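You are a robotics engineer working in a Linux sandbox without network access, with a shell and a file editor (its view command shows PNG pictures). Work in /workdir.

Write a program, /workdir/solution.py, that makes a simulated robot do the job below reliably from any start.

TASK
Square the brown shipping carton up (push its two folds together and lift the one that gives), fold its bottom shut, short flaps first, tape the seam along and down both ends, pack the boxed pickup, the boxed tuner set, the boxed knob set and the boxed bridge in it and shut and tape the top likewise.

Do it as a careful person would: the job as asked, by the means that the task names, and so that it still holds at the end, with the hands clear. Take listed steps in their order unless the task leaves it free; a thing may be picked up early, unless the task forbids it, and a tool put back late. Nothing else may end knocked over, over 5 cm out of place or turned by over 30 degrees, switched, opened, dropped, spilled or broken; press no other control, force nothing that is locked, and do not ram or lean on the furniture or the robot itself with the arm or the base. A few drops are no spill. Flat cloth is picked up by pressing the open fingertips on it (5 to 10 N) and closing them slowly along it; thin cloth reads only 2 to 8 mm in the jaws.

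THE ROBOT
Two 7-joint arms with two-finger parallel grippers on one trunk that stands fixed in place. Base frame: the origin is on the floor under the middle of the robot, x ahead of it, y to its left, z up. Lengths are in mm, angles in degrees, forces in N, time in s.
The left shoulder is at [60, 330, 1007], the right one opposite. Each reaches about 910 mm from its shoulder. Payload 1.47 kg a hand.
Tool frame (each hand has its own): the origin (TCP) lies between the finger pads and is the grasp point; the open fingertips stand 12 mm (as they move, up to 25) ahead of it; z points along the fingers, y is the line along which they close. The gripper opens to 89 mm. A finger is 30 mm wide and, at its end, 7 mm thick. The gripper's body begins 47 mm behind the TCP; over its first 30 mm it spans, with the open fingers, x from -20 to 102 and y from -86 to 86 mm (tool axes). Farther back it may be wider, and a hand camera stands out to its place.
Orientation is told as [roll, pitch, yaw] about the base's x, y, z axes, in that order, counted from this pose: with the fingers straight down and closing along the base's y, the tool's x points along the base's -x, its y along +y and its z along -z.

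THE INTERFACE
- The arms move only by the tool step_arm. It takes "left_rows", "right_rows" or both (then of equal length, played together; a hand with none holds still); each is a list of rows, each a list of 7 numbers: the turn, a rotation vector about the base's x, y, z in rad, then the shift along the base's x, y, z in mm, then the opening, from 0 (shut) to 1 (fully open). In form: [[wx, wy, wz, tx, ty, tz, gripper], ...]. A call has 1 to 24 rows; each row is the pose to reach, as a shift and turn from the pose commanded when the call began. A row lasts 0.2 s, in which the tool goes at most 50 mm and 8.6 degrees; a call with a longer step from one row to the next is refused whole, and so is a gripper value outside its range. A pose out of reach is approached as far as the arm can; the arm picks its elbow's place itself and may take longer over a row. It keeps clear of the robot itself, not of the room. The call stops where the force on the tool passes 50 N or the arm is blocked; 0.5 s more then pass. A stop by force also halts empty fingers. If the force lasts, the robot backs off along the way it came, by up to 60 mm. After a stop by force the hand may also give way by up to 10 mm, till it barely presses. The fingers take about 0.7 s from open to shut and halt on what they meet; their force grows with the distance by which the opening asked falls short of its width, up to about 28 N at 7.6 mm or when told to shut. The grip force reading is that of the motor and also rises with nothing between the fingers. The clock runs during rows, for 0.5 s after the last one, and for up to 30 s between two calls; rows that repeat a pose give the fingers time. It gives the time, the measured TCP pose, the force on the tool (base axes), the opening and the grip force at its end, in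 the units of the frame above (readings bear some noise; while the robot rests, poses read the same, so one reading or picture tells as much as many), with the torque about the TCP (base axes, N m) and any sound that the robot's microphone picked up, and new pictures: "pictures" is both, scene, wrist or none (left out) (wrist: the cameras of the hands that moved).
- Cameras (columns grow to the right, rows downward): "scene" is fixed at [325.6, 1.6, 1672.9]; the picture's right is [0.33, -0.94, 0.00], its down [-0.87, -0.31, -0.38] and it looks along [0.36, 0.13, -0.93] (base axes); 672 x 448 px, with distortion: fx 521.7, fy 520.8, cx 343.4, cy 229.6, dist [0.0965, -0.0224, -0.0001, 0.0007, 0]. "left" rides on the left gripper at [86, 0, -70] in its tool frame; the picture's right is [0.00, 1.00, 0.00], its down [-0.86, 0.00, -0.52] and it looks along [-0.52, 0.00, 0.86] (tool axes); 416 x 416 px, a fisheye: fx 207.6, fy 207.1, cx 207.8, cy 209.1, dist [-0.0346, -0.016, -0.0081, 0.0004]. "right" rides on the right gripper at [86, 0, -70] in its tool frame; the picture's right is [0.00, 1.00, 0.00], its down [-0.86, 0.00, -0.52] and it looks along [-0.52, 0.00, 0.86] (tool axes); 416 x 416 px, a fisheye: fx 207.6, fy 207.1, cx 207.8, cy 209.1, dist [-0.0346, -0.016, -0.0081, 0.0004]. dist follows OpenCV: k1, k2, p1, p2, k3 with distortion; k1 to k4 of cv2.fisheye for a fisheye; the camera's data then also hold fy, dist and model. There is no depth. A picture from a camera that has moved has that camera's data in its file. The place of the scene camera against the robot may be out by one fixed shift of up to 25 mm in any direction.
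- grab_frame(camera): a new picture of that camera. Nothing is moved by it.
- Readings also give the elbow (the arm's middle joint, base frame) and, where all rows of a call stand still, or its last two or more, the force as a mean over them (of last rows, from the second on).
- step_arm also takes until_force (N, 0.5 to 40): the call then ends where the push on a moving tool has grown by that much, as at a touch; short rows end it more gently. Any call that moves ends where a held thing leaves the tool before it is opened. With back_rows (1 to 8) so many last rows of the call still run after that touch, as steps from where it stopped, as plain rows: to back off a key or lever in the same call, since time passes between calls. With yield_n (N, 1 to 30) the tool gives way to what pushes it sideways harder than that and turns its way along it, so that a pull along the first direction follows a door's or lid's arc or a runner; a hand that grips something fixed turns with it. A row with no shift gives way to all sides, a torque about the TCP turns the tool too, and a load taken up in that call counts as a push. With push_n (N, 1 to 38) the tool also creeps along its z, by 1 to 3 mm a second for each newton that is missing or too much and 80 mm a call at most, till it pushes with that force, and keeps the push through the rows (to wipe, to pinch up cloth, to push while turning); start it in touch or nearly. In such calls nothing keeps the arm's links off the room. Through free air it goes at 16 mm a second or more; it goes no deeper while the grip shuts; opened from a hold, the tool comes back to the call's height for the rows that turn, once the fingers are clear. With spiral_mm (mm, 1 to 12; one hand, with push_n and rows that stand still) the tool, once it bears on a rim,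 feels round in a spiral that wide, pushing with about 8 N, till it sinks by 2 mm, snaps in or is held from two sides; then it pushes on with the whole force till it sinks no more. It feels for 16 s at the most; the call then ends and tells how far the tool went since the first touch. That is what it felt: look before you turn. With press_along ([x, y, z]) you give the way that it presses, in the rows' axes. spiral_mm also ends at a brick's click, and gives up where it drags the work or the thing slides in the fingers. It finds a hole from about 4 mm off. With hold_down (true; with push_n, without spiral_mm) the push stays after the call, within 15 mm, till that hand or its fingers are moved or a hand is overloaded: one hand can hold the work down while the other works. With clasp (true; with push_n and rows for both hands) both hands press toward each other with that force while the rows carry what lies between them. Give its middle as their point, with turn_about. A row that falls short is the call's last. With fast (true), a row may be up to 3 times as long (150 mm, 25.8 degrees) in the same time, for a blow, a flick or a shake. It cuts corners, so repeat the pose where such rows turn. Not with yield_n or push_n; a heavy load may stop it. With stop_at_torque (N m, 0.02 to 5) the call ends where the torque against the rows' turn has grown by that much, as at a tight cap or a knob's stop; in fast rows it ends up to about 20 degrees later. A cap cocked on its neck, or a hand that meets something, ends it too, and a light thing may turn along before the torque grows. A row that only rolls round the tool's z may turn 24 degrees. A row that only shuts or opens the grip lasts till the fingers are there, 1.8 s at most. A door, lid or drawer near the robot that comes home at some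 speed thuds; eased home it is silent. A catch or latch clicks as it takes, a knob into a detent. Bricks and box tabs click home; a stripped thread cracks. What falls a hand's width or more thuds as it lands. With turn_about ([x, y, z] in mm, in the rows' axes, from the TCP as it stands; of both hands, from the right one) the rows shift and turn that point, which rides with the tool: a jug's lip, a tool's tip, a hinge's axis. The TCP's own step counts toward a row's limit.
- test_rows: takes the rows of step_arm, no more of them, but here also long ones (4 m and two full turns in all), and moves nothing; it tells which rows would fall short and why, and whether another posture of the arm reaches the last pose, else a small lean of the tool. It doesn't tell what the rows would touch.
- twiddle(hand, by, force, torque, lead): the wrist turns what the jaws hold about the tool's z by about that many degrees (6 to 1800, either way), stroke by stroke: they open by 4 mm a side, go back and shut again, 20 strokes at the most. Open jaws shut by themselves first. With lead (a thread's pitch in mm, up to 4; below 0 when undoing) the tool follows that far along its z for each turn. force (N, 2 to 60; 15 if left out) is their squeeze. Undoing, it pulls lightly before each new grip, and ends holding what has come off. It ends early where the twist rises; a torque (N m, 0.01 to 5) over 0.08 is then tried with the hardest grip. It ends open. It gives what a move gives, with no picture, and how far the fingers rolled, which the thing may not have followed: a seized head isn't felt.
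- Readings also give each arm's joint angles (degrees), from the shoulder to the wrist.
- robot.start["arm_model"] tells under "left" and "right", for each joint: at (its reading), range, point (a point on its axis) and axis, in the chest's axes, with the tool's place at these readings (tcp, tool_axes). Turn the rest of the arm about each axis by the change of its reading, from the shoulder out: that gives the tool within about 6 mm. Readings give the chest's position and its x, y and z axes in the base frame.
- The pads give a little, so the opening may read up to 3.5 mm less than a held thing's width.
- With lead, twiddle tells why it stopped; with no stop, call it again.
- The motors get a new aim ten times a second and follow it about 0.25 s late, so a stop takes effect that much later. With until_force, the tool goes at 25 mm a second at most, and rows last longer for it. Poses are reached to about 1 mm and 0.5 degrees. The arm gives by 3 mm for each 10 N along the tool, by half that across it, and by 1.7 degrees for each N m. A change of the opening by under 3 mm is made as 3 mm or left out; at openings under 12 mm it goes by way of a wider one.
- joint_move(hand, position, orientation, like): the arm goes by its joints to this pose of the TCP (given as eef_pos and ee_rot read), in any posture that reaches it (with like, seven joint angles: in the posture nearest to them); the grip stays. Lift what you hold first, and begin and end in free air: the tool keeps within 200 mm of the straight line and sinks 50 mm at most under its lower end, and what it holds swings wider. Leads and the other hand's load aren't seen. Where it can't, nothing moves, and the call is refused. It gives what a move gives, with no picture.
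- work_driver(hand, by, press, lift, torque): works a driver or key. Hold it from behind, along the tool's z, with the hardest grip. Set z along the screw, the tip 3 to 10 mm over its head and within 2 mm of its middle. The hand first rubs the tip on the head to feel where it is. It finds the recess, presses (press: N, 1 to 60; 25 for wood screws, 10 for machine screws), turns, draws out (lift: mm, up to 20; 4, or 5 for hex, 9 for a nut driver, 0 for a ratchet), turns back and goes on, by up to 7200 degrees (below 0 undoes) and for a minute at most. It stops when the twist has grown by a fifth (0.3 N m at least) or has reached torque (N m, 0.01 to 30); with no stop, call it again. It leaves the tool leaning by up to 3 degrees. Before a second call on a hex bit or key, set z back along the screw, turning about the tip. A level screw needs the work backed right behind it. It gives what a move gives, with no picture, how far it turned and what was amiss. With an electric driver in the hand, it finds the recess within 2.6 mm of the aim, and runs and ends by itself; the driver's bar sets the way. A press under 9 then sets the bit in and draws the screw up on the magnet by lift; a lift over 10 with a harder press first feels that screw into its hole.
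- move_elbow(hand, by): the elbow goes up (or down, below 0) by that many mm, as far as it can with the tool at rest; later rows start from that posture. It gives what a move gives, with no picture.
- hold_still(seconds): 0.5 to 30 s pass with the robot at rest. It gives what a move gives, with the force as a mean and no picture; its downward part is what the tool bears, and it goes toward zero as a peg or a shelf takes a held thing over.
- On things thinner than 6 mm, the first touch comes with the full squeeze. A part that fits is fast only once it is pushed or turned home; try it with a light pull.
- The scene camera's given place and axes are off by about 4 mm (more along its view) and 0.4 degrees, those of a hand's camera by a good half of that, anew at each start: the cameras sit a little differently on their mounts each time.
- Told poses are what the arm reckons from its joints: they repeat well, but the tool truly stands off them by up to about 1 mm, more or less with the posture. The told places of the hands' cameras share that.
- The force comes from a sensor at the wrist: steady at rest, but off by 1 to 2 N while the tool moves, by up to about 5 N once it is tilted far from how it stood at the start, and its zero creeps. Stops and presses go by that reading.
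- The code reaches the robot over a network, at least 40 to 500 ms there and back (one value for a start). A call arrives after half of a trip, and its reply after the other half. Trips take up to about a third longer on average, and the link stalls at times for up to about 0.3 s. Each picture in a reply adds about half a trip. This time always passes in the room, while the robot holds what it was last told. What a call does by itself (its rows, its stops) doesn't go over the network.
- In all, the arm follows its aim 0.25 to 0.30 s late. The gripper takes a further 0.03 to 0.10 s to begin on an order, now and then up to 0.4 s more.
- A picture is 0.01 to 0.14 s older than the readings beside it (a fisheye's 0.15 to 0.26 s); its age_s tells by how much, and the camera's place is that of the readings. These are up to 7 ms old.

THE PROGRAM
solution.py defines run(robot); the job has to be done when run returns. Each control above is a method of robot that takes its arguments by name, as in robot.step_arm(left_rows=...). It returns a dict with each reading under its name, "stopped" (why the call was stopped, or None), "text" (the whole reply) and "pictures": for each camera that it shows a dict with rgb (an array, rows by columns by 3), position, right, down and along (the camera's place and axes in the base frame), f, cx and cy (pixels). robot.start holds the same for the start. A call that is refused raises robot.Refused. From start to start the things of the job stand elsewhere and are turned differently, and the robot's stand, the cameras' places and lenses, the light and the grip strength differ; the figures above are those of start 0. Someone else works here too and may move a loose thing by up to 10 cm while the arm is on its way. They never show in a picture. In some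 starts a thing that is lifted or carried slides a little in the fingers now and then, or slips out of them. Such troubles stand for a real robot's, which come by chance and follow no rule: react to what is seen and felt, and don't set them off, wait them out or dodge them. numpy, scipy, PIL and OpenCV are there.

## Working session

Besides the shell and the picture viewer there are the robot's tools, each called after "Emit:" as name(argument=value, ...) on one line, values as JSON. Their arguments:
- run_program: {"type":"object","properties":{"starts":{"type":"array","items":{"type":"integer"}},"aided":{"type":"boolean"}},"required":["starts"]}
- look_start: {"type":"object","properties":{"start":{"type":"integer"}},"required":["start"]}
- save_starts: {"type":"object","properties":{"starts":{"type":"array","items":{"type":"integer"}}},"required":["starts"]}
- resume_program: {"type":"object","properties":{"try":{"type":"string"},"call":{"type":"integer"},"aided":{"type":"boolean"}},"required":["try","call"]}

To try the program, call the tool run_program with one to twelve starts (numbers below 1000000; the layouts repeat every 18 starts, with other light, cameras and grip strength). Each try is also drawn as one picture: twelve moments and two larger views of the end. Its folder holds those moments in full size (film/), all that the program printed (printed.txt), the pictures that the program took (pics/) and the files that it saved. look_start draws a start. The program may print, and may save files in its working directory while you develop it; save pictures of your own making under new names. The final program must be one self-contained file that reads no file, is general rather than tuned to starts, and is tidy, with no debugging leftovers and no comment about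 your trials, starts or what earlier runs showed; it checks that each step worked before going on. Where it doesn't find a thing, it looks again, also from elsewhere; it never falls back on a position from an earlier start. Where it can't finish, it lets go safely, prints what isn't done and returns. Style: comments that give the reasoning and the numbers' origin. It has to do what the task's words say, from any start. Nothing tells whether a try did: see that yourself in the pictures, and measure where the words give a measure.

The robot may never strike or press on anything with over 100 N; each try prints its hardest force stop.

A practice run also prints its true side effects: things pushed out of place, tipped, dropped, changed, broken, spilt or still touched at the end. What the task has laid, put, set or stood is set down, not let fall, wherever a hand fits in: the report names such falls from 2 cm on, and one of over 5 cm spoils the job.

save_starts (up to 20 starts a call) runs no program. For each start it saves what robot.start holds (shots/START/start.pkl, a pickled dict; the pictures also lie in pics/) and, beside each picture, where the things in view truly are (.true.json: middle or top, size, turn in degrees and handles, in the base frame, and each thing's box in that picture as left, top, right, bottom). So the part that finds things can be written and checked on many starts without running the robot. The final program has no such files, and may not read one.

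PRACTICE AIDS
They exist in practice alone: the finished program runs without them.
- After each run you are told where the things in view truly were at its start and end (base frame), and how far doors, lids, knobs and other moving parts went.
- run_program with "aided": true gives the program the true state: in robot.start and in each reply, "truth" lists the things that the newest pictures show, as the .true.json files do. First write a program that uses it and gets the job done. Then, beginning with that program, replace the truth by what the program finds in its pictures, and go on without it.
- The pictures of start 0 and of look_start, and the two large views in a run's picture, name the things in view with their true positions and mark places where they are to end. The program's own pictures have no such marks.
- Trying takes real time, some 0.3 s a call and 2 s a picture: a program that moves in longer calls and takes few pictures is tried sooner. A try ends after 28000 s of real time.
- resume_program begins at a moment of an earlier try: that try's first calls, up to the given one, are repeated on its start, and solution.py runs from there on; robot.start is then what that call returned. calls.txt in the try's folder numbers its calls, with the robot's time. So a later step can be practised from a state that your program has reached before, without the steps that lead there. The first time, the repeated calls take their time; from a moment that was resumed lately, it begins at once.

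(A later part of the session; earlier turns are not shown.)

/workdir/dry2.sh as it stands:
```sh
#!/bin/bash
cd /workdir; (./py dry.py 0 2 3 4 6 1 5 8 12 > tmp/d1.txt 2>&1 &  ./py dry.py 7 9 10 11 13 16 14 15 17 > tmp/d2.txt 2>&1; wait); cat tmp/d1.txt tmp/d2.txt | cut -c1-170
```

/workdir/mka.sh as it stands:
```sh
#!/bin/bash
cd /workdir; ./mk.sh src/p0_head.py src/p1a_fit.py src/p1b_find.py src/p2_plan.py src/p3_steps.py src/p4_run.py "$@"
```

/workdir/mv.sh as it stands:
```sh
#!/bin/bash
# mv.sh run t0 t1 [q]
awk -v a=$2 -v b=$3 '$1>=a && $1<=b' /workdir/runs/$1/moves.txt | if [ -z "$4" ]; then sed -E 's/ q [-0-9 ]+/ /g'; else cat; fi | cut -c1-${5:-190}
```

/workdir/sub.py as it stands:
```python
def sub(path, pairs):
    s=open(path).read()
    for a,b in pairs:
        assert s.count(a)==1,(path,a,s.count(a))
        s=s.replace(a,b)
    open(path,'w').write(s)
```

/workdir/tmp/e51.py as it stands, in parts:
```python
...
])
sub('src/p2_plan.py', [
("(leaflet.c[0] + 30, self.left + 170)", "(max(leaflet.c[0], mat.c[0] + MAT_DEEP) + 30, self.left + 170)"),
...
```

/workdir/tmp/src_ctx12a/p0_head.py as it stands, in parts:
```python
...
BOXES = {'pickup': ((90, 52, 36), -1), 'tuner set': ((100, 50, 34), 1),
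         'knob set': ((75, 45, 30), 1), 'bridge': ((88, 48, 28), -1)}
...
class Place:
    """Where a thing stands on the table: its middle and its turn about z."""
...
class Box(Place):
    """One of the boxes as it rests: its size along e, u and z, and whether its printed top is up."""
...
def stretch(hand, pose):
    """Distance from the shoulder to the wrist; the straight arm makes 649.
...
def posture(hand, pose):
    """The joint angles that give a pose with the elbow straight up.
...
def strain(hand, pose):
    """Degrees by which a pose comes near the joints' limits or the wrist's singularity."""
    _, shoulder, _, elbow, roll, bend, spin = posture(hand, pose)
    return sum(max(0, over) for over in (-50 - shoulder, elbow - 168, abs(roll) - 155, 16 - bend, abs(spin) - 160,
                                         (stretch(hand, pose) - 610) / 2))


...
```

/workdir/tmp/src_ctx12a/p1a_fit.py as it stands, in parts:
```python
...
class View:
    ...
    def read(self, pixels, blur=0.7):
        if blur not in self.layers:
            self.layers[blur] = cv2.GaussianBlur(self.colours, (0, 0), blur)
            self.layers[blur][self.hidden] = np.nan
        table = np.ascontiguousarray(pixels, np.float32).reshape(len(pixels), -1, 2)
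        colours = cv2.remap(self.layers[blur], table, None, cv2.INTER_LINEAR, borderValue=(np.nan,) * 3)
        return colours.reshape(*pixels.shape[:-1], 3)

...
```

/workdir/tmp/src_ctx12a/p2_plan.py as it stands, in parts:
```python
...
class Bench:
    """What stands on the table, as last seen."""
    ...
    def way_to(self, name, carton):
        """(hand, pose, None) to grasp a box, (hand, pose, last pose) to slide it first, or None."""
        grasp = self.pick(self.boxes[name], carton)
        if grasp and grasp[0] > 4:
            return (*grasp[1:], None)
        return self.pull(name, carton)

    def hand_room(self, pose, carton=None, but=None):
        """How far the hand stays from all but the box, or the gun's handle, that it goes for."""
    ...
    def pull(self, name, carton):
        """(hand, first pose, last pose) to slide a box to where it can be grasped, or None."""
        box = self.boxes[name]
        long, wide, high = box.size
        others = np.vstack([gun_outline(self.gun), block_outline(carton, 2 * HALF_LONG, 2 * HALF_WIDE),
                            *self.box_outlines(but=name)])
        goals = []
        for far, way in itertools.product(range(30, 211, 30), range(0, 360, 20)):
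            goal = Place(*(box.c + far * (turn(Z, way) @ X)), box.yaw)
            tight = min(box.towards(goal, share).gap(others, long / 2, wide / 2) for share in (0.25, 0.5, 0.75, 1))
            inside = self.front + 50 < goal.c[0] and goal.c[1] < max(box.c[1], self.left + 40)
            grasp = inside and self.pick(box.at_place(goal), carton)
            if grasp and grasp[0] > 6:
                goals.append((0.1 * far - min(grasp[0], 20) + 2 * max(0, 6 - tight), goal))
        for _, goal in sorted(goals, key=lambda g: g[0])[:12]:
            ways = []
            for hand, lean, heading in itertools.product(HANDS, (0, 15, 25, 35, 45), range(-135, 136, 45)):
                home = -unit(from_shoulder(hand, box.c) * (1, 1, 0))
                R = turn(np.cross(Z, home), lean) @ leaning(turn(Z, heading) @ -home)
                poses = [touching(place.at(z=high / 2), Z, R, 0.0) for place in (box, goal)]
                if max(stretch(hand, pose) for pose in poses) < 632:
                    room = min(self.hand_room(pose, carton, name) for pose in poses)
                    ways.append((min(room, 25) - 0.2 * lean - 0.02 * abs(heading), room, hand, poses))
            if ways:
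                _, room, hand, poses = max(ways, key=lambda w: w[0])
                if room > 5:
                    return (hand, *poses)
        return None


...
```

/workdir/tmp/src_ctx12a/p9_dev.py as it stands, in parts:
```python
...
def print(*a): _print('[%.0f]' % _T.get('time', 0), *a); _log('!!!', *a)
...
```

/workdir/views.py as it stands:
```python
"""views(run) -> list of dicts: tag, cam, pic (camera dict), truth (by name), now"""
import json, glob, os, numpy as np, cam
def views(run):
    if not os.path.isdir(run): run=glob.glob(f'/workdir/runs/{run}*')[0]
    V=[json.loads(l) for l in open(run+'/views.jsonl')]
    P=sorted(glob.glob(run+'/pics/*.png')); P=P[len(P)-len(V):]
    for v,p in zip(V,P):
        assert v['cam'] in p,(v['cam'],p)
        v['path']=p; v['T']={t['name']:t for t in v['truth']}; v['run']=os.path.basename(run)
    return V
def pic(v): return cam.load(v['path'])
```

```bash
cd /workdir && cat > tmp/e55.py <<'EOF'
from sub import sub
sub('src/p2_plan.py', [
("                    ways.append((min(room, 25) - 0.2 * lean - 0.02 * abs(heading), room, hand, poses))\n",
 "                    merit = min(room, 25) - 0.2 * lean - 0.02 * abs(heading) - 2 * max(strain(hand, pose) for pose in poses)\n"
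 "                    ways.append((merit, room, hand, poses))\n"),
])
EOF
cat > tmp/t52.py <<'EOF'
import types,sys,numpy as np
S=types.ModuleType('S')
exec(compile(''.join(open('src/'+f).read() for f in ['p0_head.py','p1a_fit.py','p1b_find.py','p2_plan.py','p3_steps.py']),'S','exec'),S.__dict__)
b=S.Bench(S.Place(615,-50,740,0),S.Place(859,-20,740,0)); b.gun=S.Place(521,-301,769,0)
b.boxes={n:S.Box(n,S.BOXES[n][0],True,S.Place(x,y,740+S.BOXES[n][0][2]/2,t)) for n,x,y,t in (('knob set',805,0,-123),('bridge',798,-123,63))}
for c in (S.Place(500,70,S.UPRIGHT,-6),S.Place(520,70,S.UPRIGHT,-6)):
  h,*ps=b.way_to('knob set',c)
  for p in ps: print(h,p.p.round(),round(np.degrees(np.arccos(-p.R[2,2]))),np.round(S.posture(h,p)),round(S.stretch(h,p)),round(S.strain(h,p)),round(b.hand_room(p,c,'knob set')))
EOF
./py tmp/t52.py; ./py tmp/e55.py; ./py tmp/t52.py
```

```text
left [795.   4. 799.] 25 [24. 67.  0. 50. -0. 38.  0.] 631 11 24
left [765.  56. 799.] 25 [21. 53.  0. 75.  3. 27. -5.] 584 0 42
left [795.   4. 799.] 25 [24. 67.  0. 50. -0. 38.  0.] 631 11 24
left [765.  56. 799.] 25 [21. 53.  0. 75.  3. 27. -5.] 584 0 23
right [792.  -6. 799.] 35 [24. 60.  0. 68. -0. 17.  0.] 599 0 42
right [762.  46. 799.] 35 [28. 59.  0. 70. -9. 16. 12.] 595 0 18
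right [792.  -6. 799.] 35 [24. 60.  0. 69. -0. 17. 45.] 599 0 39
right [762.  46. 799.] 35 [28. 59.  0. 70. -9. 16. 57.] 595 0 12
```

```bash
cd /workdir && cat > tmp/e56.py <<'EOF'
from sub import sub
sub('src/p2_plan.py', [
("                    merit = min(room, 25) - 0.2 * lean - 0.02 * abs(heading) - 2 * max(strain(hand, pose) for pose in poses)\n"
 "                    ways.append((merit, room, hand, poses))\n",
 "                    # With the hand nearly in line with its forearm, the arm strays from its way.\n"
 "                    bend = min(22, *(posture(hand, pose)[5] for pose in poses))\n"
 "                    ways.append((min(room, 25) - 0.2 * lean - 0.02 * abs(heading) + 2 * bend, room, hand, poses))\n"),
])
EOF
./py tmp/e56.py; ./py tmp/t52.py; sed -n '/== fold the long bottom/,/== turn the/p' runs/053_start24/dev.txt | cut -c1-140 | head -20; grep -c . runs/053_start24/moves.txt; cat runs/053_start24/calls.txt | sed -n 100,104p
```

```text
left [795.   4. 799.] 25 [24. 67.  0. 50. -0. 38.  0.] 631 11 24
left [765.  56. 799.] 25 [21. 53.  0. 75.  3. 27. -5.] 584 0 42
left [795.   4. 799.] 25 [24. 67.  0. 50. -0. 38.  0.] 631 11 24
left [765.  56. 799.] 25 [21. 53.  0. 75.  3. 27. -5.] 584 0 23
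== fold the long bottom flaps 150.4
150 _ach.fold_long.bends flap_angle left 0   t0.0
150 _ach.fold_long.bends flap_angle right -2   t0.0
176 _ach.creased.look.see carton  ((482, -14) turned -14, [88, 48]) [0.4, 0.31, 0.31] err -2.0 -1.1 -0.7 z866 tilt90 backB=52 frontB=44 fron
176 _ach.creased.bends flap_angle left 44   t0.0
176 _ach.creased.bends flap_angle right 52   t0.0
== tape the bottom 175.6
180 _ach.tape.look.see carton  ((481, -15) turned -14, [88, 48]) [0.4, 0.29] err -2.0 -1.6 -0.6 z866 tilt90 backB=52 frontB=44 frontT=2 left
188 _ach.tape.see carton  ((480, -11) turned -13, [90, 90]) [0.36] err -4.5 +0.7 -0.2 z866 tilt90 backB=87 frontB=88 frontT=3 leftB=90 leftW
194 _ach.tape.fetch_gun.approach.spot gun  (478, -398) turned 5 [0.76, 0.76] err +0.8 -0.4 +0.4 t0.3
197 _ach.tape.fetch_gun.approach.spot gun  (478, -398) turned 6 [0.77, 0.77] err +0.5 -0.9 +0.7 t0.3
215   seat [0.2 0.7 2. ] [0.74] true [0.9 0.  2. ] -0.2 y-15.9 roller err [-0.6  0.7 -2.3]
217   seat [ 0.  -0.8  2. ] [0.72] true [1.4 0.  2. ] -0.6 y-17.0 roller err [-1.4 -0.8 -0.9]
232   seat [ 0.  -0.5  2. ] [0.76] true [1.1 0.  2.1] -0.3 y-16.5 roller err [-1.1 -0.5 -2. ]
273   seat [0.  1.3 2. ] [0.72] true [0.6 0.  2.3] -1.2 y-16.5 roller err [-0.6  1.2 -2. ]
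284 _ach.tape.return_gun.spot gun  (478, -400) turned 6 [0.77, 0.76] err -0.2 -1.0 +0.7 t0.3
290 _ach.taped.look.see carton  ((478, -7) turned -12, [90, 90]) [0.35, 0.33] err -1.1 +0.4 +0.4 z866 tilt90 backB=90 frontB=90 leftB=90 lef
290 _ach.taped tape_shows  True   t0.0
296 _ach.taped tape_shows  True   t0.0
296 _ach.taped tape_shows  True   t0.0
251
100 228.3 s step_arm
101 229.4 s step_arm
102 232.2 s step_arm
103 232.6 s grab_frame
104 234.0 s step_arm
```

```bash
cd /workdir && cat > tmp/ends.py <<'EOF'
import sys,glob,json
from PIL import Image
import views as VW
rows=[]
for d in sorted(sum((glob.glob('/workdir/runs/%s*'%r) for r in sys.argv[1:]),[])):
    V=[v for v in VW.views(d) if v['tag'].endswith('taped') and v['cam']!='scene']
    rows.append([Image.fromarray(VW.pic(v)['rgb']).crop((58,20,358,320)) for v in V[:2]+V[-2:]])
W=Image.new('RGB',(1200,300*len(rows)))
for j,r in enumerate(rows):
    for i,im in enumerate(r): W.paste(im,(300*i,300*j))
W.save('tmp/a.png')
EOF
./py tmp/ends.py 053_start49 053_start22 053_start41
```

```text
(no output)
```

View /workdir/tmp/a.png

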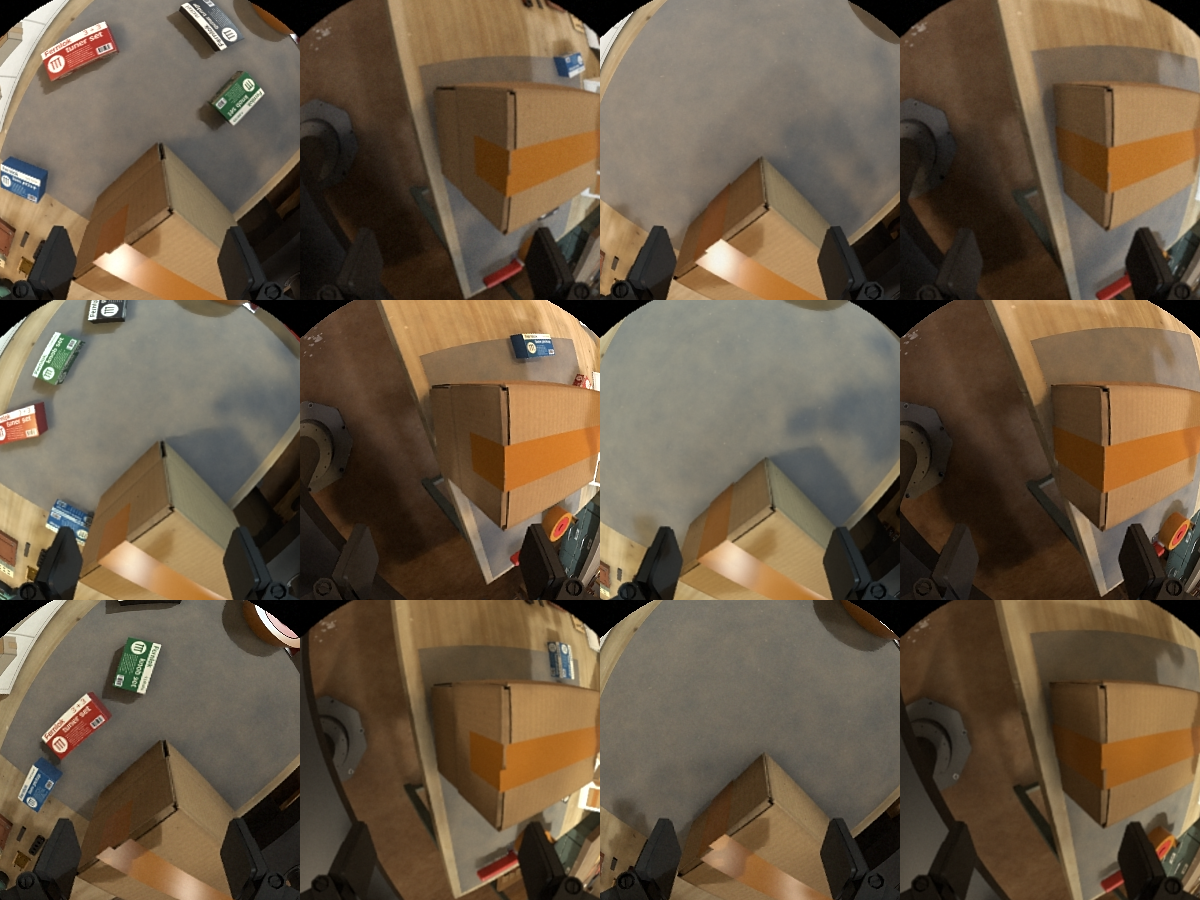

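```bash
cd /workdir && ./mka.sh src/p9_dev.py && ./dry2.sh | grep -v "^####\|site\|shift\|flat" | head -20
```

```text
built
    pull tuner set left [-15.  26.   0.]
    pull bridge right [-56. -21.   0.]
    ! tape:1545 r 5 j4 0 1 [18, -46, 40, 176, 151, 65, -11]
    ! tape:1549 r 6 j4 0 3 [17, -45, 38, 175, 148, 66, -8]
    ! tape:1539 r 4 j4 0 1 [22, -37, 35, 177, 153, 67, -21]
    ! tape:1543 r 4 j4 0 1 [21, -35, 36, 177, 154, 69, -23]
    ! lift_off:1465 r 5 j4 0 9 [12, -46, 18, 176, 124, 70, 5]
    pull tuner set right [-90. 156.   0.]
    pull knob set right [-15.  26.   0.]
    pull knob set left [-30.  52.   0.]
    ! square:1841 r gun 6
    ! square_up:1199 r gun 6
    ! tape:1545 r 4 j4 0 2 [-3, -39, 62, 177, 159, 81, -15]
    ! tape:1549 r 5 j4 0 3 [2, -53, 54, 176, 152, 75, 2]
    ! tape:1539 r 4 j4 0 1 [3, -47, 57, 177, 157, 76, -7]
    ! tape:1543 r 4 j4 0 1 [1, -44, 59, 177, 157, 78, -10]
    ! lift_off:1465 r 5 j4 0 8 [-10, -52, 38, 176, 129, 86, 12]
    pull tuner set left [-10.  59.   0.]
    ! grasp_box:1590 l stretch 637
    pull knob set right [-23.  19.   0.]
```

Emit:
run_program(starts=[100,101,102,105,107,108,109,110], aided=true)

```text
start 100: the program ran to its end; ended at 582 s after 327 calls; force stops 0; side effects: none; picture: runs/054_start100/film.png
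truly, at the start (base frame, mm): boxed pickup middle [724.0, 174.0, 758.0], turned 34.0 degrees; brown shipping carton inside top [442.0, -9.0, 818.0], turned -81.0 degrees; boxed tuner set middle [726.0, 24.0, 757.0], turned 28.0 degrees; boxed knob set middle [686.0, -97.0, 755.0], turned -83.0 degrees; boxed bridge middle [721.0, -213.0, 754.0], turned -50.0 degrees; brown shipping carton back bottom flap middle [421.0, -164.0, 751.0], turned to 0.0 degrees (shut 90.0, open 0.0); brown shipping carton back wall middle [509.0, -151.0, 751.0], turned to 178.0 degrees (shut 90.0, open 0.0); brown shipping carton back top flap middle [597.0, -137.0, 751.0], turned to 0.0 degrees (shut 90.0, open 0.0); brown shipping carton front bottom flap middle [398.0, -16.0, 742.0], turned to 0.0 degrees (shut 90.0, open 0.0); brown shipping carton left bottom flap middle [397.0, 14.0, 748.0], turned to 0.0 degrees (shut 90.0, open 0.0); brown shipping carton left wall middle [481.0, 27.0, 748.0], turned to 2.0 degrees (shut 90.0, open 0.0); brown shipping carton front top flap middle [573.0, 11.0, 742.0], turned to 0.0 degrees (shut 90.0, open 0.0); red tape gun middle [565.0, -370.0, 769.0], turned 6.0 degrees; brown shipping carton left top flap middle [565.0, 40.0, 748.0], turned to 0.0 degrees (shut 90.0, open 0.0); wound copper coil middle [605.0, 350.0, 746.0], turned -90.0 degrees; flat ceramic magnet middle [655.0, 350.0, 743.0], turned -90.0 degrees
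truly, at the end (base frame, mm): brown shipping carton middle [488.0, 127.0, 792.0], turned -5.0 degrees; brown shipping carton right top flap middle [550.0, 43.0, 839.0], turned to 89.7 degrees (shut 90.0, open 0.0); brown shipping carton back top flap middle [480.0, 12.0, 843.0], turned to 90.0 degrees (shut 90.0, open 0.0); brown shipping carton right wall middle [588.0, 40.0, 792.0], turned to 88.8 degrees (shut 90.0, open 0.0); brown shipping carton left top flap middle [414.0, 58.0, 839.0], turned to 89.7 degrees (shut 90.0, open 0.0); brown shipping carton left wall middle [376.0, 61.0, 792.0], turned to 88.8 degrees (shut 90.0, open 0.0); brown shipping carton front top flap middle [484.0, 89.0, 843.0], turned to 90.1 degrees (shut 90.0, open 0.0); brown shipping carton back wall middle [476.0, -26.0, 792.0], turned to 91.2 degrees (shut 90.0, open 0.0); carton leaflet middle [937.0, -31.0, 873.0], turned -101.0 degrees; red tape gun middle [560.0, -369.0, 769.0], turned 6.0 degrees; wound copper coil middle [605.0, 350.0, 746.0], turned -90.0 degrees; flat ceramic magnet middle [655.0, 350.0, 743.0], turned -90.0 degrees; steel pole piece middle [811.0, 302.0, 756.0], turned -90.0 degrees
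truly, parts that move: brown shipping carton back bottom flap turns from 90 (shut) to 0 (open) degrees: 0 at the start, -1.1 to 90.3 on the way, 90 at the end; brown shipping carton back wall turns from 90 (shut) to 0 (open) degrees: 178 at the start, 45 to 178 on the way, 91.2 at the end; brown shipping carton back top flap turns from 90 (shut) to 0 (open) degrees: 0 at the start, -1.2 to 90 on the way, 90 at the end; brown shipping carton front bottom flap turns from 90 (shut) to 0 (open) degrees: 0 at the start, -1.9 to 90.3 on the way, 90 at the end; brown shipping carton left bottom flap turns from 90 (shut) to 0 (open) degrees: 0 at the start, 0 to 124.9 on the way, 89.7 at the end; brown shipping carton left wall turns from 90 (shut) to 0 (open) degrees: 2 at the start, 2 to 135 on the way, 88.8 at the end; brown shipping carton front top flap turns from 90 (shut) to 0 (open) degrees: 0 at the start, -0.5 to 90.1 on the way, 90.1 at the end; brown shipping carton left top flap turns from 90 (shut) to 0 (open) degrees: 0 at the start, 0 to 107.9 on the way, 89.7 at the end

start 101: the program ran to its end; ended at 626 s after 352 calls; force stops 0; side effects: none; picture: runs/054_start101/film.png
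truly, at the start (base frame, mm): boxed pickup middle [640.0, 157.0, 758.0], turned 39.0 degrees; brown shipping carton inside top [508.0, -37.0, 818.0], turned -83.0 degrees; boxed tuner set middle [772.0, 50.0, 757.0], turned 0.0 degrees; boxed knob set middle [758.0, -42.0, 755.0], turned 152.0 degrees; boxed bridge middle [770.0, -293.0, 754.0], turned 107.0 degrees; brown shipping carton back bottom flap middle [484.0, -191.0, 751.0], turned to 0.0 degrees (shut 90.0, open 0.0); brown shipping carton left bottom flap middle [464.0, -12.0, 748.0], turned to 0.0 degrees (shut 90.0, open 0.0); brown shipping carton back wall middle [572.0, -180.0, 751.0], turned to 178.0 degrees (shut 90.0, open 0.0); red tape gun middle [556.0, -345.0, 769.0], turned -8.0 degrees; brown shipping carton left wall middle [548.0, -1.0, 748.0], turned to 2.0 degrees (shut 90.0, open 0.0); brown shipping carton front bottom flap middle [464.0, -43.0, 742.0], turned to 0.0 degrees (shut 90.0, open 0.0); brown shipping carton left top flap middle [632.0, 10.0, 748.0], turned to 0.0 degrees (shut 90.0, open 0.0); brown shipping carton front top flap middle [640.0, -20.0, 742.0], turned to 0.0 degrees (shut 90.0, open 0.0); brown shipping carton back top flap middle [660.0, -168.0, 751.0], turned to 0.0 degrees (shut 90.0, open 0.0); wound copper coil middle [655.0, 350.0, 746.0], turned -90.0 degrees
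truly, at the end (base frame, mm): brown shipping carton middle [520.0, 56.0, 792.0], turned -13.0 degrees; brown shipping carton right top flap middle [573.0, -36.0, 839.0], turned to 89.7 degrees (shut 90.0, open 0.0); brown shipping carton back top flap middle [500.0, -58.0, 843.0], turned to 90.0 degrees (shut 90.0, open 0.0); brown shipping carton right wall middle [610.0, -43.0, 792.0], turned to 87.8 degrees (shut 90.0, open 0.0); brown shipping carton left top flap middle [439.0, -3.0, 839.0], turned to 89.7 degrees (shut 90.0, open 0.0); brown shipping carton left wall middle [402.0, 4.0, 792.0], turned to 87.8 degrees (shut 90.0, open 0.0); brown shipping carton front top flap middle [512.0, 19.0, 843.0], turned to 90.0 degrees (shut 90.0, open 0.0); brown shipping carton back wall middle [492.0, -95.0, 792.0], turned to 92.2 degrees (shut 90.0, open 0.0); red tape gun middle [556.0, -345.0, 769.0], turned -7.0 degrees; carton leaflet middle [967.0, -101.0, 873.0], turned -82.0 degrees
truly, parts that move: brown shipping carton back bottom flap turns from 90 (shut) to 0 (open) degrees: 0 at the start, -1.3 to 90.3 on the way, 90 at the end; brown shipping carton left bottom flap turns from 90 (shut) to 0 (open) degrees: 0 at the start, 0 to 124.6 on the way, 89.7 at the end; brown shipping carton back wall turns from 90 (shut) to 0 (open) degrees: 178 at the start, 45 to 178 on the way, 92.2 at the end; brown shipping carton left wall turns from 90 (shut) to 0 (open) degrees: 2 at the start, 2 to 135 on the way, 87.8 at the end; brown shipping carton front bottom flap turns from 90 (shut) to 0 (open) degrees: 0 at the start, -1.9 to 90.3 on the way, 90 at the end; brown shipping carton left top flap turns from 90 (shut) to 0 (open) degrees: 0 at the start,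 0 to 109.8 on the way, 89.7 at the end; brown shipping carton front top flap turns from 90 (shut) to 0 (open) degrees: 0 at the start, -1.1 to 90 on the way, 90 at the end; brown shipping carton back top flap turns from 90 (shut) to 0 (open) degrees: 0 at the start, -1.4 to 90 on the way, 90 at the end

start 102: the program ran to its end; ended at 684 s after 361 calls; force stops 0; side effects: none; picture: runs/054_start102/film.png
truly, at the start (base frame, mm): boxed pickup middle [462.0, 179.0, 758.0], turned -64.0 degrees; brown shipping carton inside top [469.0, 3.0, 818.0], turned -91.0 degrees; boxed tuner set middle [742.0, 54.0, 757.0], turned -7.0 degrees; boxed knob set middle [764.0, 165.0, 755.0], turned -137.0 degrees; boxed bridge middle [778.0, -106.0, 754.0], turned 68.0 degrees; brown shipping carton back bottom flap middle [422.0, -146.0, 751.0], turned to 0.0 degrees (shut 90.0, open 0.0); brown shipping carton back wall middle [511.0, -148.0, 751.0], turned to 178.0 degrees (shut 90.0, open 0.0); brown shipping carton front bottom flap middle [425.0, 4.0, 742.0], turned to 0.0 degrees (shut 90.0, open 0.0); brown shipping carton back top flap middle [600.0, -149.0, 751.0], turned to 0.0 degrees (shut 90.0, open 0.0); brown shipping carton left bottom flap middle [429.0, 34.0, 748.0], turned to 0.0 degrees (shut 90.0, open 0.0); brown shipping carton left wall middle [514.0, 32.0, 748.0], turned to 2.0 degrees (shut 90.0, open 0.0); brown shipping carton front top flap middle [602.0, 1.0, 742.0], turned to 0.0 degrees (shut 90.0, open 0.0); brown shipping carton left top flap middle [599.0, 31.0, 748.0], turned to 0.0 degrees (shut 90.0, open 0.0); wound copper coil middle [605.0, 350.0, 746.0], turned -90.0 degrees; red tape gun middle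 [599.0, -379.0, 769.0], turned 1.0 degrees; flat ceramic magnet middle [655.0, 350.0, 743.0], turned -90.0 degrees
truly, at the end (base frame, mm): brown shipping carton middle [515.0, 52.0, 792.0], turned -12.0 degrees; brown shipping carton right top flap middle [568.0, -38.0, 839.0], turned to 89.8 degrees (shut 90.0, open 0.0); brown shipping carton back top flap middle [495.0, -62.0, 843.0], turned to 89.9 degrees (shut 90.0, open 0.0); brown shipping carton right wall middle [606.0, -45.0, 792.0], turned to 88.6 degrees (shut 90.0, open 0.0); brown shipping carton left top flap middle [434.0, -9.0, 839.0], turned to 89.8 degrees (shut 90.0, open 0.0); brown shipping carton left wall middle [396.0, -2.0, 792.0], turned to 88.6 degrees (shut 90.0, open 0.0); brown shipping carton front top flap middle [507.0, 14.0, 843.0], turned to 90.1 degrees (shut 90.0, open 0.0); brown shipping carton back wall middle [487.0, -99.0, 792.0], turned to 91.4 degrees (shut 90.0, open 0.0); red tape gun middle [599.0, -378.0, 769.0], turned 1.0 degrees; carton leaflet middle [960.0, -92.0, 873.0], turned -85.0 degrees
truly, parts that move: brown shipping carton back bottom flap turns from 90 (shut) to 0 (open) degrees: 0 at the start, -1.5 to 90.3 on the way, 90 at the end; brown shipping carton back wall turns from 90 (shut) to 0 (open) degrees: 178 at the start, 45 to 178 on the way, 91.4 at the end; brown shipping carton front bottom flap turns from 90 (shut) to 0 (open) degrees: 0 at the start, -2.8 to 90.3 on the way, 90 at the end; brown shipping carton back top flap turns from 90 (shut) to 0 (open) degrees: 0 at the start, -1.2 to 90 on the way, 89.9 at the end; brown shipping carton left bottom flap turns from 90 (shut) to 0 (open) degrees: 0 at the start, 0 to 124.6 on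 the way, 89.7 at the end; brown shipping carton left wall turns from 90 (shut) to 0 (open) degrees: 2 at the start, 2 to 135 on the way, 88.6 at the end; brown shipping carton front top flap turns from 90 (shut) to 0 (open) degrees: 0 at the start, -0.2 to 90.1 on the way, 90.1 at the end; brown shipping carton left top flap turns from 90 (shut) to 0 (open) degrees: 0 at the start, 0 to 110.4 on the way, 89.8 at the end
[350] Trying to pack the tuner set: the tuner set is no longer where it was.

start 105: the program ran to its end; ended at 603 s after 331 calls; force stops 0; side effects: none; picture: runs/054_start105/film.png
truly, at the start (base frame, mm): boxed pickup middle [587.0, 227.0, 758.0], turned -99.0 degrees; brown shipping carton inside top [528.0, 37.0, 818.0], turned -96.0 degrees; boxed tuner set middle [713.0, 159.0, 757.0], turned 161.0 degrees; boxed knob set middle [758.0, -66.0, 755.0], turned 126.0 degrees; boxed bridge middle [754.0, -226.0, 754.0], turned 87.0 degrees; red tape gun middle [550.0, -334.0, 769.0], turned -5.0 degrees; brown shipping carton back wall middle [556.0, -117.0, 751.0], turned to 178.0 degrees (shut 90.0, open 0.0); brown shipping carton back top flap middle [644.0, -127.0, 751.0], turned to 0.0 degrees (shut 90.0, open 0.0); brown shipping carton left bottom flap middle [491.0, 71.0, 748.0], turned to 0.0 degrees (shut 90.0, open 0.0); brown shipping carton back bottom flap middle [468.0, -107.0, 751.0], turned to 0.0 degrees (shut 90.0, open 0.0); brown shipping carton front bottom flap middle [484.0, 42.0, 742.0], turned to 0.0 degrees (shut 90.0, open 0.0); brown shipping carton left wall middle [576.0, 62.0, 748.0], turned to 2.0 degrees (shut 90.0, open 0.0); brown shipping carton left top flap middle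 [660.0, 52.0, 748.0], turned to 0.0 degrees (shut 90.0, open 0.0); brown shipping carton front top flap middle [661.0, 22.0, 742.0], turned to 0.0 degrees (shut 90.0, open 0.0); wound copper coil middle [605.0, 400.0, 746.0], turned -90.0 degrees; flat ceramic magnet middle [655.0, 400.0, 743.0], turned -90.0 degrees
truly, at the end (base frame, mm): brown shipping carton middle [512.0, 107.0, 792.0], turned -6.0 degrees; brown shipping carton right top flap middle [574.0, 22.0, 839.0], turned to 89.8 degrees (shut 90.0, open 0.0); brown shipping carton back top flap middle [503.0, -8.0, 843.0], turned to 90.0 degrees (shut 90.0, open 0.0); brown shipping carton right wall middle [612.0, 19.0, 792.0], turned to 88.4 degrees (shut 90.0, open 0.0); brown shipping carton left top flap middle [437.0, 39.0, 839.0], turned to 89.8 degrees (shut 90.0, open 0.0); brown shipping carton left wall middle [399.0, 42.0, 792.0], turned to 88.4 degrees (shut 90.0, open 0.0); brown shipping carton front top flap middle [508.0, 69.0, 843.0], turned to 90.1 degrees (shut 90.0, open 0.0); brown shipping carton back wall middle [499.0, -46.0, 792.0], turned to 91.6 degrees (shut 90.0, open 0.0); carton leaflet middle [935.0, -7.0, 873.0], turned -84.0 degrees; red tape gun middle [548.0, -333.0, 769.0], turned -4.0 degrees
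truly, parts that move: brown shipping carton back wall turns from 90 (shut) to 0 (open) degrees: 178 at the start, 45 to 178 on the way, 91.6 at the end; brown shipping carton back top flap turns from 90 (shut) to 0 (open) degrees: 0 at the start, -0.6 to 90.1 on the way, 90 at the end; brown shipping carton left bottom flap turns from 90 (shut) to 0 (open) degrees: 0 at the start, 0 to 122.9 on the way, 89.7 at the end; brown shipping carton back bottom flap turns from 90 (shut) to 0 (open) degrees: 0 at the start, -0.2 to 90.3 on the way, 90 at the end; brown shipping carton front bottom flap turns from 90 (shut) to 0 (open) degrees: 0 at the start, 0 to 90.3 on the way, 90 at the end; brown shipping carton left wall turns from 90 (shut) to 0 (open) degrees: 2 at the start, 2 to 135 on the way, 88.4 at the end; brown shipping carton left top flap turns from 90 (shut) to 0 (open) degrees: 0 at the start, 0 to 109 on the way, 89.8 at the end; brown shipping carton front top flap turns from 90 (shut) to 0 (open) degrees: 0 at the start, -0.8 to 90.1 on the way, 90.1 at the end

start 107: the program ran to its end; ended at 769 s after 415 calls; force stops 0; side effects: none; picture: runs/054_start107/film.png
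truly, at the start (base frame, mm): boxed pickup middle [654.0, 246.0, 758.0], turned -99.0 degrees; brown shipping carton inside top [552.0, 78.0, 818.0], turned -107.0 degrees; boxed tuner set middle [807.0, 145.0, 757.0], turned -100.0 degrees; boxed knob set middle [790.0, 12.0, 755.0], turned 32.0 degrees; boxed bridge middle [810.0, -154.0, 754.0], turned 130.0 degrees; brown shipping carton back bottom flap middle [465.0, -52.0, 751.0], turned to 0.0 degrees (shut 90.0, open 0.0); brown shipping carton back wall middle [550.0, -79.0, 751.0], turned to 178.0 degrees (shut 90.0, open 0.0); brown shipping carton left bottom flap middle [523.0, 118.0, 748.0], turned to 0.0 degrees (shut 90.0, open 0.0); brown shipping carton front bottom flap middle [510.0, 91.0, 742.0], turned to 0.0 degrees (shut 90.0, open 0.0); brown shipping carton back top flap middle [635.0, -105.0, 751.0], turned to 0.0 degrees (shut 90.0, open 0.0); brown shipping carton left wall middle [604.0, 93.0, 748.0], turned to 2.0 degrees (shut 90.0, open 0.0); red tape gun middle [607.0, -288.0, 769.0], turned -1.0 degrees
truly, at the end (base frame, mm): brown shipping carton middle [559.0, 106.0, 792.0], turned -6.0 degrees; brown shipping carton right top flap middle [621.0, 21.0, 839.0], turned to 89.9 degrees (shut 90.0, open 0.0); brown shipping carton back top flap middle [552.0, -9.0, 843.0], turned to 90.1 degrees (shut 90.0, open 0.0); brown shipping carton right wall middle [660.0, 19.0, 792.0], turned to 88.1 degrees (shut 90.0, open 0.0); brown shipping carton left top flap middle [485.0, 38.0, 839.0], turned to 89.9 degrees (shut 90.0, open 0.0); brown shipping carton left wall middle [447.0, 40.0, 792.0], turned to 88.1 degrees (shut 90.0, open 0.0); brown shipping carton front top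 flap middle [555.0, 68.0, 843.0], turned to 90.2 degrees (shut 90.0, open 0.0); brown shipping carton back wall middle [548.0, -47.0, 792.0], turned to 91.9 degrees (shut 90.0, open 0.0); red tape gun middle [607.0, -288.0, 769.0], turned 0.0 degrees; carton leaflet middle [1049.0, 59.0, 873.0], turned -90.0 degrees
truly, parts that move: brown shipping carton back bottom flap turns from 90 (shut) to 0 (open) degrees: 0 at the start, -0.2 to 90.3 on the way, 90 at the end; brown shipping carton back wall turns from 90 (shut) to 0 (open) degrees: 178 at the start, 45 to 178 on the way, 91.9 at the end; brown shipping carton left bottom flap turns from 90 (shut) to 0 (open) degrees: 0 at the start, 0 to 124.1 on the way, 89.7 at the end; brown shipping carton front bottom flap turns from 90 (shut) to 0 (open) degrees: 0 at the start, -0.4 to 90.3 on the way, 90 at the end; brown shipping carton back top flap turns from 90 (shut) to 0 (open) degrees: 0 at the start, -1.4 to 90.2 on the way, 90.1 at the end; brown shipping carton left wall turns from 90 (shut) to 0 (open) degrees: 2 at the start, 2 to 135 on the way, 88.1 at the end; brown shipping carton left top flap turns from 90 (shut) to 0 (open) degrees: 0 at the start, 0 to 109 on the way, 89.9 at the end; brown shipping carton front top flap turns from 90 (shut) to 0 (open) degrees: 0 at the start, -1.5 to 90.2 on the way, 90.2 at the end
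[429] Trying to pack the knob set: the knob set left the left hand.
[452] Trying to pack the knob set: the knob set left the left hand.
[477] Trying to pack the knob set: the knob set left the left hand.

start 108: the program ran to its end; ended at 645 s after 370 calls; force stops 0; side effects: none; picture: runs/054_start108/film.png
truly, at the start (base frame, mm): boxed pickup middle [758.0, 323.0, 758.0], turned 79.0 degrees; brown shipping carton inside top [570.0, 120.0, 818.0], turned -90.0 degrees; boxed tuner set middle [822.0, 186.0, 757.0], turned -99.0 degrees; boxed knob set middle [638.0, 279.0, 755.0], turned 81.0 degrees; boxed bridge middle [824.0, -74.0, 754.0], turned 12.0 degrees; brown shipping carton back bottom flap middle [526.0, -30.0, 751.0], turned to 0.0 degrees (shut 90.0, open 0.0); brown shipping carton back wall middle [615.0, -30.0, 751.0], turned to 178.0 degrees (shut 90.0, open 0.0); brown shipping carton front bottom flap middle [526.0, 120.0, 742.0], turned to 0.0 degrees (shut 90.0, open 0.0); brown shipping carton left bottom flap middle [530.0, 150.0, 748.0], turned to 0.0 degrees (shut 90.0, open 0.0); wound copper coil middle [705.0, 500.0, 746.0], turned -90.0 degrees; brown shipping carton left wall middle [615.0, 150.0, 748.0], turned to 2.0 degrees (shut 90.0, open 0.0); red tape gun middle [614.0, -232.0, 769.0], turned 0.0 degrees; flat ceramic magnet middle [755.0, 500.0, 743.0], turned -90.0 degrees
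truly, at the end (base frame, mm): brown shipping carton middle [559.0, 134.0, 792.0], turned -6.0 degrees; brown shipping carton right top flap middle [621.0, 49.0, 839.0], turned to 89.7 degrees (shut 90.0, open 0.0); brown shipping carton back top flap middle [551.0, 19.0, 843.0], turned to 89.9 degrees (shut 90.0, open 0.0); brown shipping carton right wall middle [659.0, 46.0, 792.0], turned to 88.0 degrees (shut 90.0, open 0.0); brown shipping carton left top flap middle [485.0, 66.0, 839.0], turned to 89.7 degrees (shut 90.0, open 0.0); brown shipping carton left wall middle [447.0, 69.0, 792.0], turned to 88.0 degrees (shut 90.0, open 0.0); brown shipping carton front top flap middle [555.0, 96.0, 843.0], turned to 90.0 degrees (shut 90.0, open 0.0); brown shipping carton back wall middle [547.0, -19.0, 792.0], turned to 92.0 degrees (shut 90.0, open 0.0); red tape gun middle [611.0, -231.0, 769.0], turned 1.0 degrees; carton leaflet middle [1004.0, 30.0, 873.0], turned -90.0 degrees
truly, parts that move: brown shipping carton back bottom flap turns from 90 (shut) to 0 (open) degrees: 0 at the start, -0.1 to 90.3 on the way, 90 at the end; brown shipping carton back wall turns from 90 (shut) to 0 (open) degrees: 178 at the start, 45 to 178 on the way, 92 at the end; brown shipping carton front bottom flap turns from 90 (shut) to 0 (open) degrees: 0 at the start, 0 to 90.3 on the way, 90 at the end; brown shipping carton left bottom flap turns from 90 (shut) to 0 (open) degrees: 0 at the start, 0 to 123.2 on the way, 89.7 at the end; brown shipping carton left wall turns from 90 (shut) to 0 (open) degrees: 2 at the start, 2 to 135 on the way, 88 at the end; brown shipping carton left top flap turns from 90 (shut) to 0 (open) degrees: 0 at the start, 0 to 108.6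 on the way, 89.7 at the end; brown shipping carton front top flap turns from 90 (shut) to 0 (open) degrees: 0 at the start, -1.2 to 90 on the way, 90 at the end; brown shipping carton back top flap turns from 90 (shut) to 0 (open) degrees: 0 at the start, -1.5 to 90 on the way, 89.9 at the end

start 109: the program ran to its end; ended at 596 s after 332 calls; force stops 0; side effects: none; picture: runs/054_start109/film.png
truly, at the start (base frame, mm): boxed pickup middle [736.0, 195.0, 758.0], turned -135.0 degrees; brown shipping carton inside top [492.0, 23.0, 818.0], turned -114.0 degrees; boxed tuner set middle [604.0, 268.0, 757.0], turned -77.0 degrees; boxed knob set middle [732.0, 52.0, 755.0], turned 118.0 degrees; boxed bridge middle [710.0, -127.0, 754.0], turned -95.0 degrees; brown shipping carton back wall middle [471.0, -132.0, 751.0], turned to 178.0 degrees (shut 90.0, open 0.0); brown shipping carton back bottom flap middle [390.0, -95.0, 751.0], turned to 0.0 degrees (shut 90.0, open 0.0); brown shipping carton back top flap middle [552.0, -168.0, 751.0], turned to 0.0 degrees (shut 90.0, open 0.0); red tape gun middle [578.0, -278.0, 769.0], turned 1.0 degrees; brown shipping carton front bottom flap middle [452.0, 42.0, 742.0], turned to 0.0 degrees (shut 90.0, open 0.0); brown shipping carton left wall middle [545.0, 32.0, 748.0], turned to 2.0 degrees (shut 90.0, open 0.0); brown shipping carton front top flap middle [614.0, -32.0, 742.0], turned to 0.0 degrees (shut 90.0, open 0.0); brown shipping carton left bottom flap middle [468.0, 67.0, 748.0], turned to 0.0 degrees (shut 90.0, open 0.0); brown shipping carton left top flap middle [622.0, -3.0, 748.0], turned to 0.0 degrees (shut 90.0, open 0.0); wound copper coil middle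 [605.0, 450.0, 746.0], turned -90.0 degrees
truly, at the end (base frame, mm): brown shipping carton middle [508.0, 116.0, 792.0], turned -7.0 degrees; brown shipping carton right top flap middle [570.0, 30.0, 839.0], turned to 89.8 degrees (shut 90.0, open 0.0); brown shipping carton back top flap middle [500.0, 0.0, 843.0], turned to 90.0 degrees (shut 90.0, open 0.0); brown shipping carton right wall middle [608.0, 26.0, 792.0], turned to 87.7 degrees (shut 90.0, open 0.0); brown shipping carton left top flap middle [434.0, 49.0, 839.0], turned to 89.7 degrees (shut 90.0, open 0.0); brown shipping carton left wall middle [396.0, 52.0, 792.0], turned to 87.7 degrees (shut 90.0, open 0.0); brown shipping carton front top flap middle [504.0, 78.0, 843.0], turned to 90.1 degrees (shut 90.0, open 0.0); brown shipping carton back wall middle [496.0, -38.0, 792.0], turned to 92.3 degrees (shut 90.0, open 0.0); red tape gun middle [576.0, -277.0, 769.0], turned 2.0 degrees; carton leaflet middle [940.0, -26.0, 873.0], turned -86.0 degrees
truly, parts that move: brown shipping carton back wall turns from 90 (shut) to 0 (open) degrees: 178 at the start, 45 to 178 on the way, 92.3 at the end; brown shipping carton back bottom flap turns from 90 (shut) to 0 (open) degrees: 0 at the start, -0.7 to 90.2 on the way, 90 at the end; brown shipping carton back top flap turns from 90 (shut) to 0 (open) degrees: 0 at the start, 0 to 90 on the way, 90 at the end; brown shipping carton front bottom flap turns from 90 (shut) to 0 (open) degrees: 0 at the start, -1 to 90.2 on the way, 90 at the end; brown shipping carton left wall turns from 90 (shut) to 0 (open) degrees: 2 at the start, 2 to 135 on the way, 87.7 at the end; brown shipping carton front top flap turns from 90 (shut) to 0 (open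) degrees: 0 at the start, -1.3 to 90.1 on the way, 90.1 at the end; brown shipping carton left bottom flap turns from 90 (shut) to 0 (open) degrees: 0 at the start, 0 to 124.8 on the way, 89.7 at the end; brown shipping carton left top flap turns from 90 (shut) to 0 (open) degrees: 0 at the start, 0 to 107.9 on the way, 89.7 at the end

start 110: the program ran to its end; ended at 621 s after 325 calls; force stops 0; side effects: none; picture: runs/054_start110/film.png
truly, at the start (base frame, mm): brown shipping carton middle [476.0, -118.0, 742.0], turned -82.0 degrees; boxed pickup middle [536.0, 107.0, 758.0], turned -160.0 degrees; brown shipping carton inside top [432.0, -124.0, 818.0], turned -82.0 degrees; boxed tuner set middle [686.0, 133.0, 757.0], turned -130.0 degrees; boxed knob set middle [726.0, -194.0, 755.0], turned 38.0 degrees; boxed bridge middle [756.0, -336.0, 754.0], turned -128.0 degrees; brown shipping carton back bottom flap middle [409.0, -279.0, 751.0], turned to 0.0 degrees (shut 90.0, open 0.0); brown shipping carton back wall middle [497.0, -266.0, 751.0], turned to 178.0 degrees (shut 90.0, open 0.0); brown shipping carton front bottom flap middle [388.0, -130.0, 742.0], turned to 0.0 degrees (shut 90.0, open 0.0); brown shipping carton left wall middle [472.0, -88.0, 748.0], turned to 2.0 degrees (shut 90.0, open 0.0); brown shipping carton left bottom flap middle [388.0, -100.0, 748.0], turned to 0.0 degrees (shut 90.0, open 0.0); brown shipping carton left top flap middle [556.0, -76.0, 748.0], turned to 0.0 degrees (shut 90.0, open 0.0); wound copper coil middle [605.0, 300.0, 746.0], turned -90.0 degrees; brown shipping carton back top flap middle [585.0, -254.0, 751.0], turned to 0.0 degrees (shut 90.0, open 0.0); brown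 shipping carton front top flap middle [564.0, -106.0, 742.0], turned to 0.0 degrees (shut 90.0, open 0.0); flat ceramic magnet middle [655.0, 300.0, 743.0], turned -90.0 degrees
truly, at the end (base frame, mm): brown shipping carton middle [533.0, -4.0, 792.0], turned -1.0 degrees; brown shipping carton right top flap middle [602.0, -84.0, 839.0], turned to 89.7 degrees (shut 90.0, open 0.0); brown shipping carton front top flap middle [532.0, -42.0, 844.0], turned to 89.3 degrees (shut 90.0, open 0.0); brown shipping carton left top flap middle [465.0, -78.0, 839.0], turned to 89.7 degrees (shut 90.0, open 0.0); brown shipping carton right wall middle [640.0, -84.0, 792.0], turned to 88.0 degrees (shut 90.0, open 0.0); brown shipping carton left wall middle [427.0, -79.0, 792.0], turned to 88.0 degrees (shut 90.0, open 0.0); brown shipping carton back top flap middle [535.0, -120.0, 844.0], turned to 89.0 degrees (shut 90.0, open 0.0); brown shipping carton back wall middle [534.0, -158.0, 792.0], turned to 92.0 degrees (shut 90.0, open 0.0); carton leaflet middle [951.0, -148.0, 873.0], turned -94.0 degrees; steel pole piece middle [811.0, 252.0, 756.0], turned -90.0 degrees; flat ceramic magnet middle [655.0, 300.0, 743.0], turned -90.0 degrees; wound copper coil middle [605.0, 300.0, 746.0], turned -90.0 degrees; steel pole piece middle [843.0, 252.0, 756.0], turned -90.0 degrees
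truly, parts that move: brown shipping carton back bottom flap turns from 90 (shut) to 0 (open) degrees: 0 at the start, -1.2 to 90.3 on the way, 90 at the end; brown shipping carton back wall turns from 90 (shut) to 0 (open) degrees: 178 at the start, 45 to 178 on the way, 92 at the end; brown shipping carton front bottom flap turns from 90 (shut) to 0 (open) degrees: 0 at the start, -1.2 to 90.3 on the way, 90 at the end; brown shipping carton left wall turns from 90 (shut) to 0 (open) degrees: 2 at the start, 2 to 135 on the way, 88 at the end; brown shipping carton left bottom flap turns from 90 (shut) to 0 (open) degrees: 0 at the start, 0 to 122.7 on the way, 89.7 at the end; brown shipping carton left top flap turns from 90 (shut) to 0 (open) degrees: 0 at the start, 0 to 109.3 on the way, 89.7 at the end; brown shipping carton back top flap turns from 90 (shut) to 0 (open) degrees: 0 at the start, -1.5 to 89.1 on the way, 89 at the end; brown shipping carton front top flap turns from 90 (shut) to 0 (open) degrees: 0 at the start, -1.3 to 89.3 on the way, 89.3 at the end
```

```bash
cd /workdir; ./mv.sh 054_start107 425 500 | grep -v "approach\|fetch\|travel\|let_go\|rise\|park" | cut -c1-150; grep "box knob" runs/054_start107/dev.txt | cut -c1-140 | tail -14
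```

```text
432.7 grasp_box:1582 |l 786 137 777 F -0.6 -0.1 -0.3 w65/0 
434.6 grasp_box:1584 |l 786 137 779 F -1.0 -0.2 2.7 w46/21 
437.6 grasp_box:1590 |l 752 146 1000 F -0.5 -0.1 -0.3 w40/0 thud stopped in row 10 (left hand): the held thing left the tool; the commanded 
455.8 grasp_box:1582 |l 767 119 778 F -0.8 -0.1 0.0 w65/0 
457.8 grasp_box:1584 |l 767 119 778 F -0.7 -0.1 -0.1 w46/18 
459.3 grasp_box:1590 |l 764 120 854 F -0.4 0.2 -0.7 w38/0 stopped in row 4 (left hand): the held thing left the tool; the commanded p
480.9 grasp_box:1582 |l 768 119 778 F -0.4 -0.3 0.2 w65/0 
482.7 grasp_box:1584 |l 768 119 778 F -1.0 -0.1 0.1 w46/21 
485.6 grasp_box:1590 |l 748 126 1001 F -0.4 -0.1 -0.1 w39/0 thud stopped in row 10 (left hand): the held thing left the tool; the commanded 
411 _ach.pack.fetch.approach.spot box knob set (776, 96) turned 30 [0.66, 0.66, 0.4] err -0.6 +1.2 -1.9 t0.2
413 _ach.pack.fetch.approach.spot box knob set (776, 96) turned 31 [0.63, 0.62, 0.34] err -0.7 +1.2 -1.4 t0.2
422 _ach.pack.fetch.spot box knob set (772, 125) turned 31 [0.68, 0.39, 0.39] err -0.4 +0.3 -1.4 t0.3
427 _ach.pack.fetch.approach.spot box knob set (771, 125) turned 32 [0.7, 0.7, 0.37] err -2.0 +0.7 -0.4 t0.2
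429 _ach.pack.fetch.approach.spot box knob set (771, 125) turned 31 [0.65, 0.65, 0.36] err -1.8 +0.9 -1.2 t0.3
441 _ach.survey.spot box knob set (751, 106) turned 29 [0.67, 0.66, 0.63] err -2.0 -0.0 -0.3 t0.8
450 _ach.pack.fetch.approach.spot box knob set (751, 107) turned 29 [0.7, 0.7, 0.64] err -1.6 +0.6 -0.3 t0.4
452 _ach.pack.fetch.approach.spot box knob set (752, 107) turned 28 [0.66, 0.65, 0.62] err -1.3 +0.3 -0.7 t0.4
466 _ach.survey.spot box knob set (752, 108) turned 29 [0.66, 0.66, 0.66] err -2.0 +0.7 -0.3 t0.8
475 _ach.pack.fetch.approach.spot box knob set (752, 107) turned 29 [0.7, 0.7, 0.61] err -2.3 +0.4 -0.3 t0.4
477 _ach.pack.fetch.approach.spot box knob set (752, 107) turned 28 [0.65, 0.63, 0.62] err -2.0 +0.4 -0.7 t0.4
488 _ach.survey.spot box knob set (748, 92) turned 19 [0.66, 0.66, 0.62] err -2.5 +2.9 +1.1 t0.8
497 _ach.pack.fetch.approach.spot box knob set (750, 89) turned 18 [0.68, 0.68, 0.66] err -1.2 -0.2 -0.3 t0.4
500 _ach.pack.fetch.approach.spot box knob set (750, 90) turned 17 [0.68, 0.67, 0.65] err -0.9 -0.2 -0.8 t0.4
```

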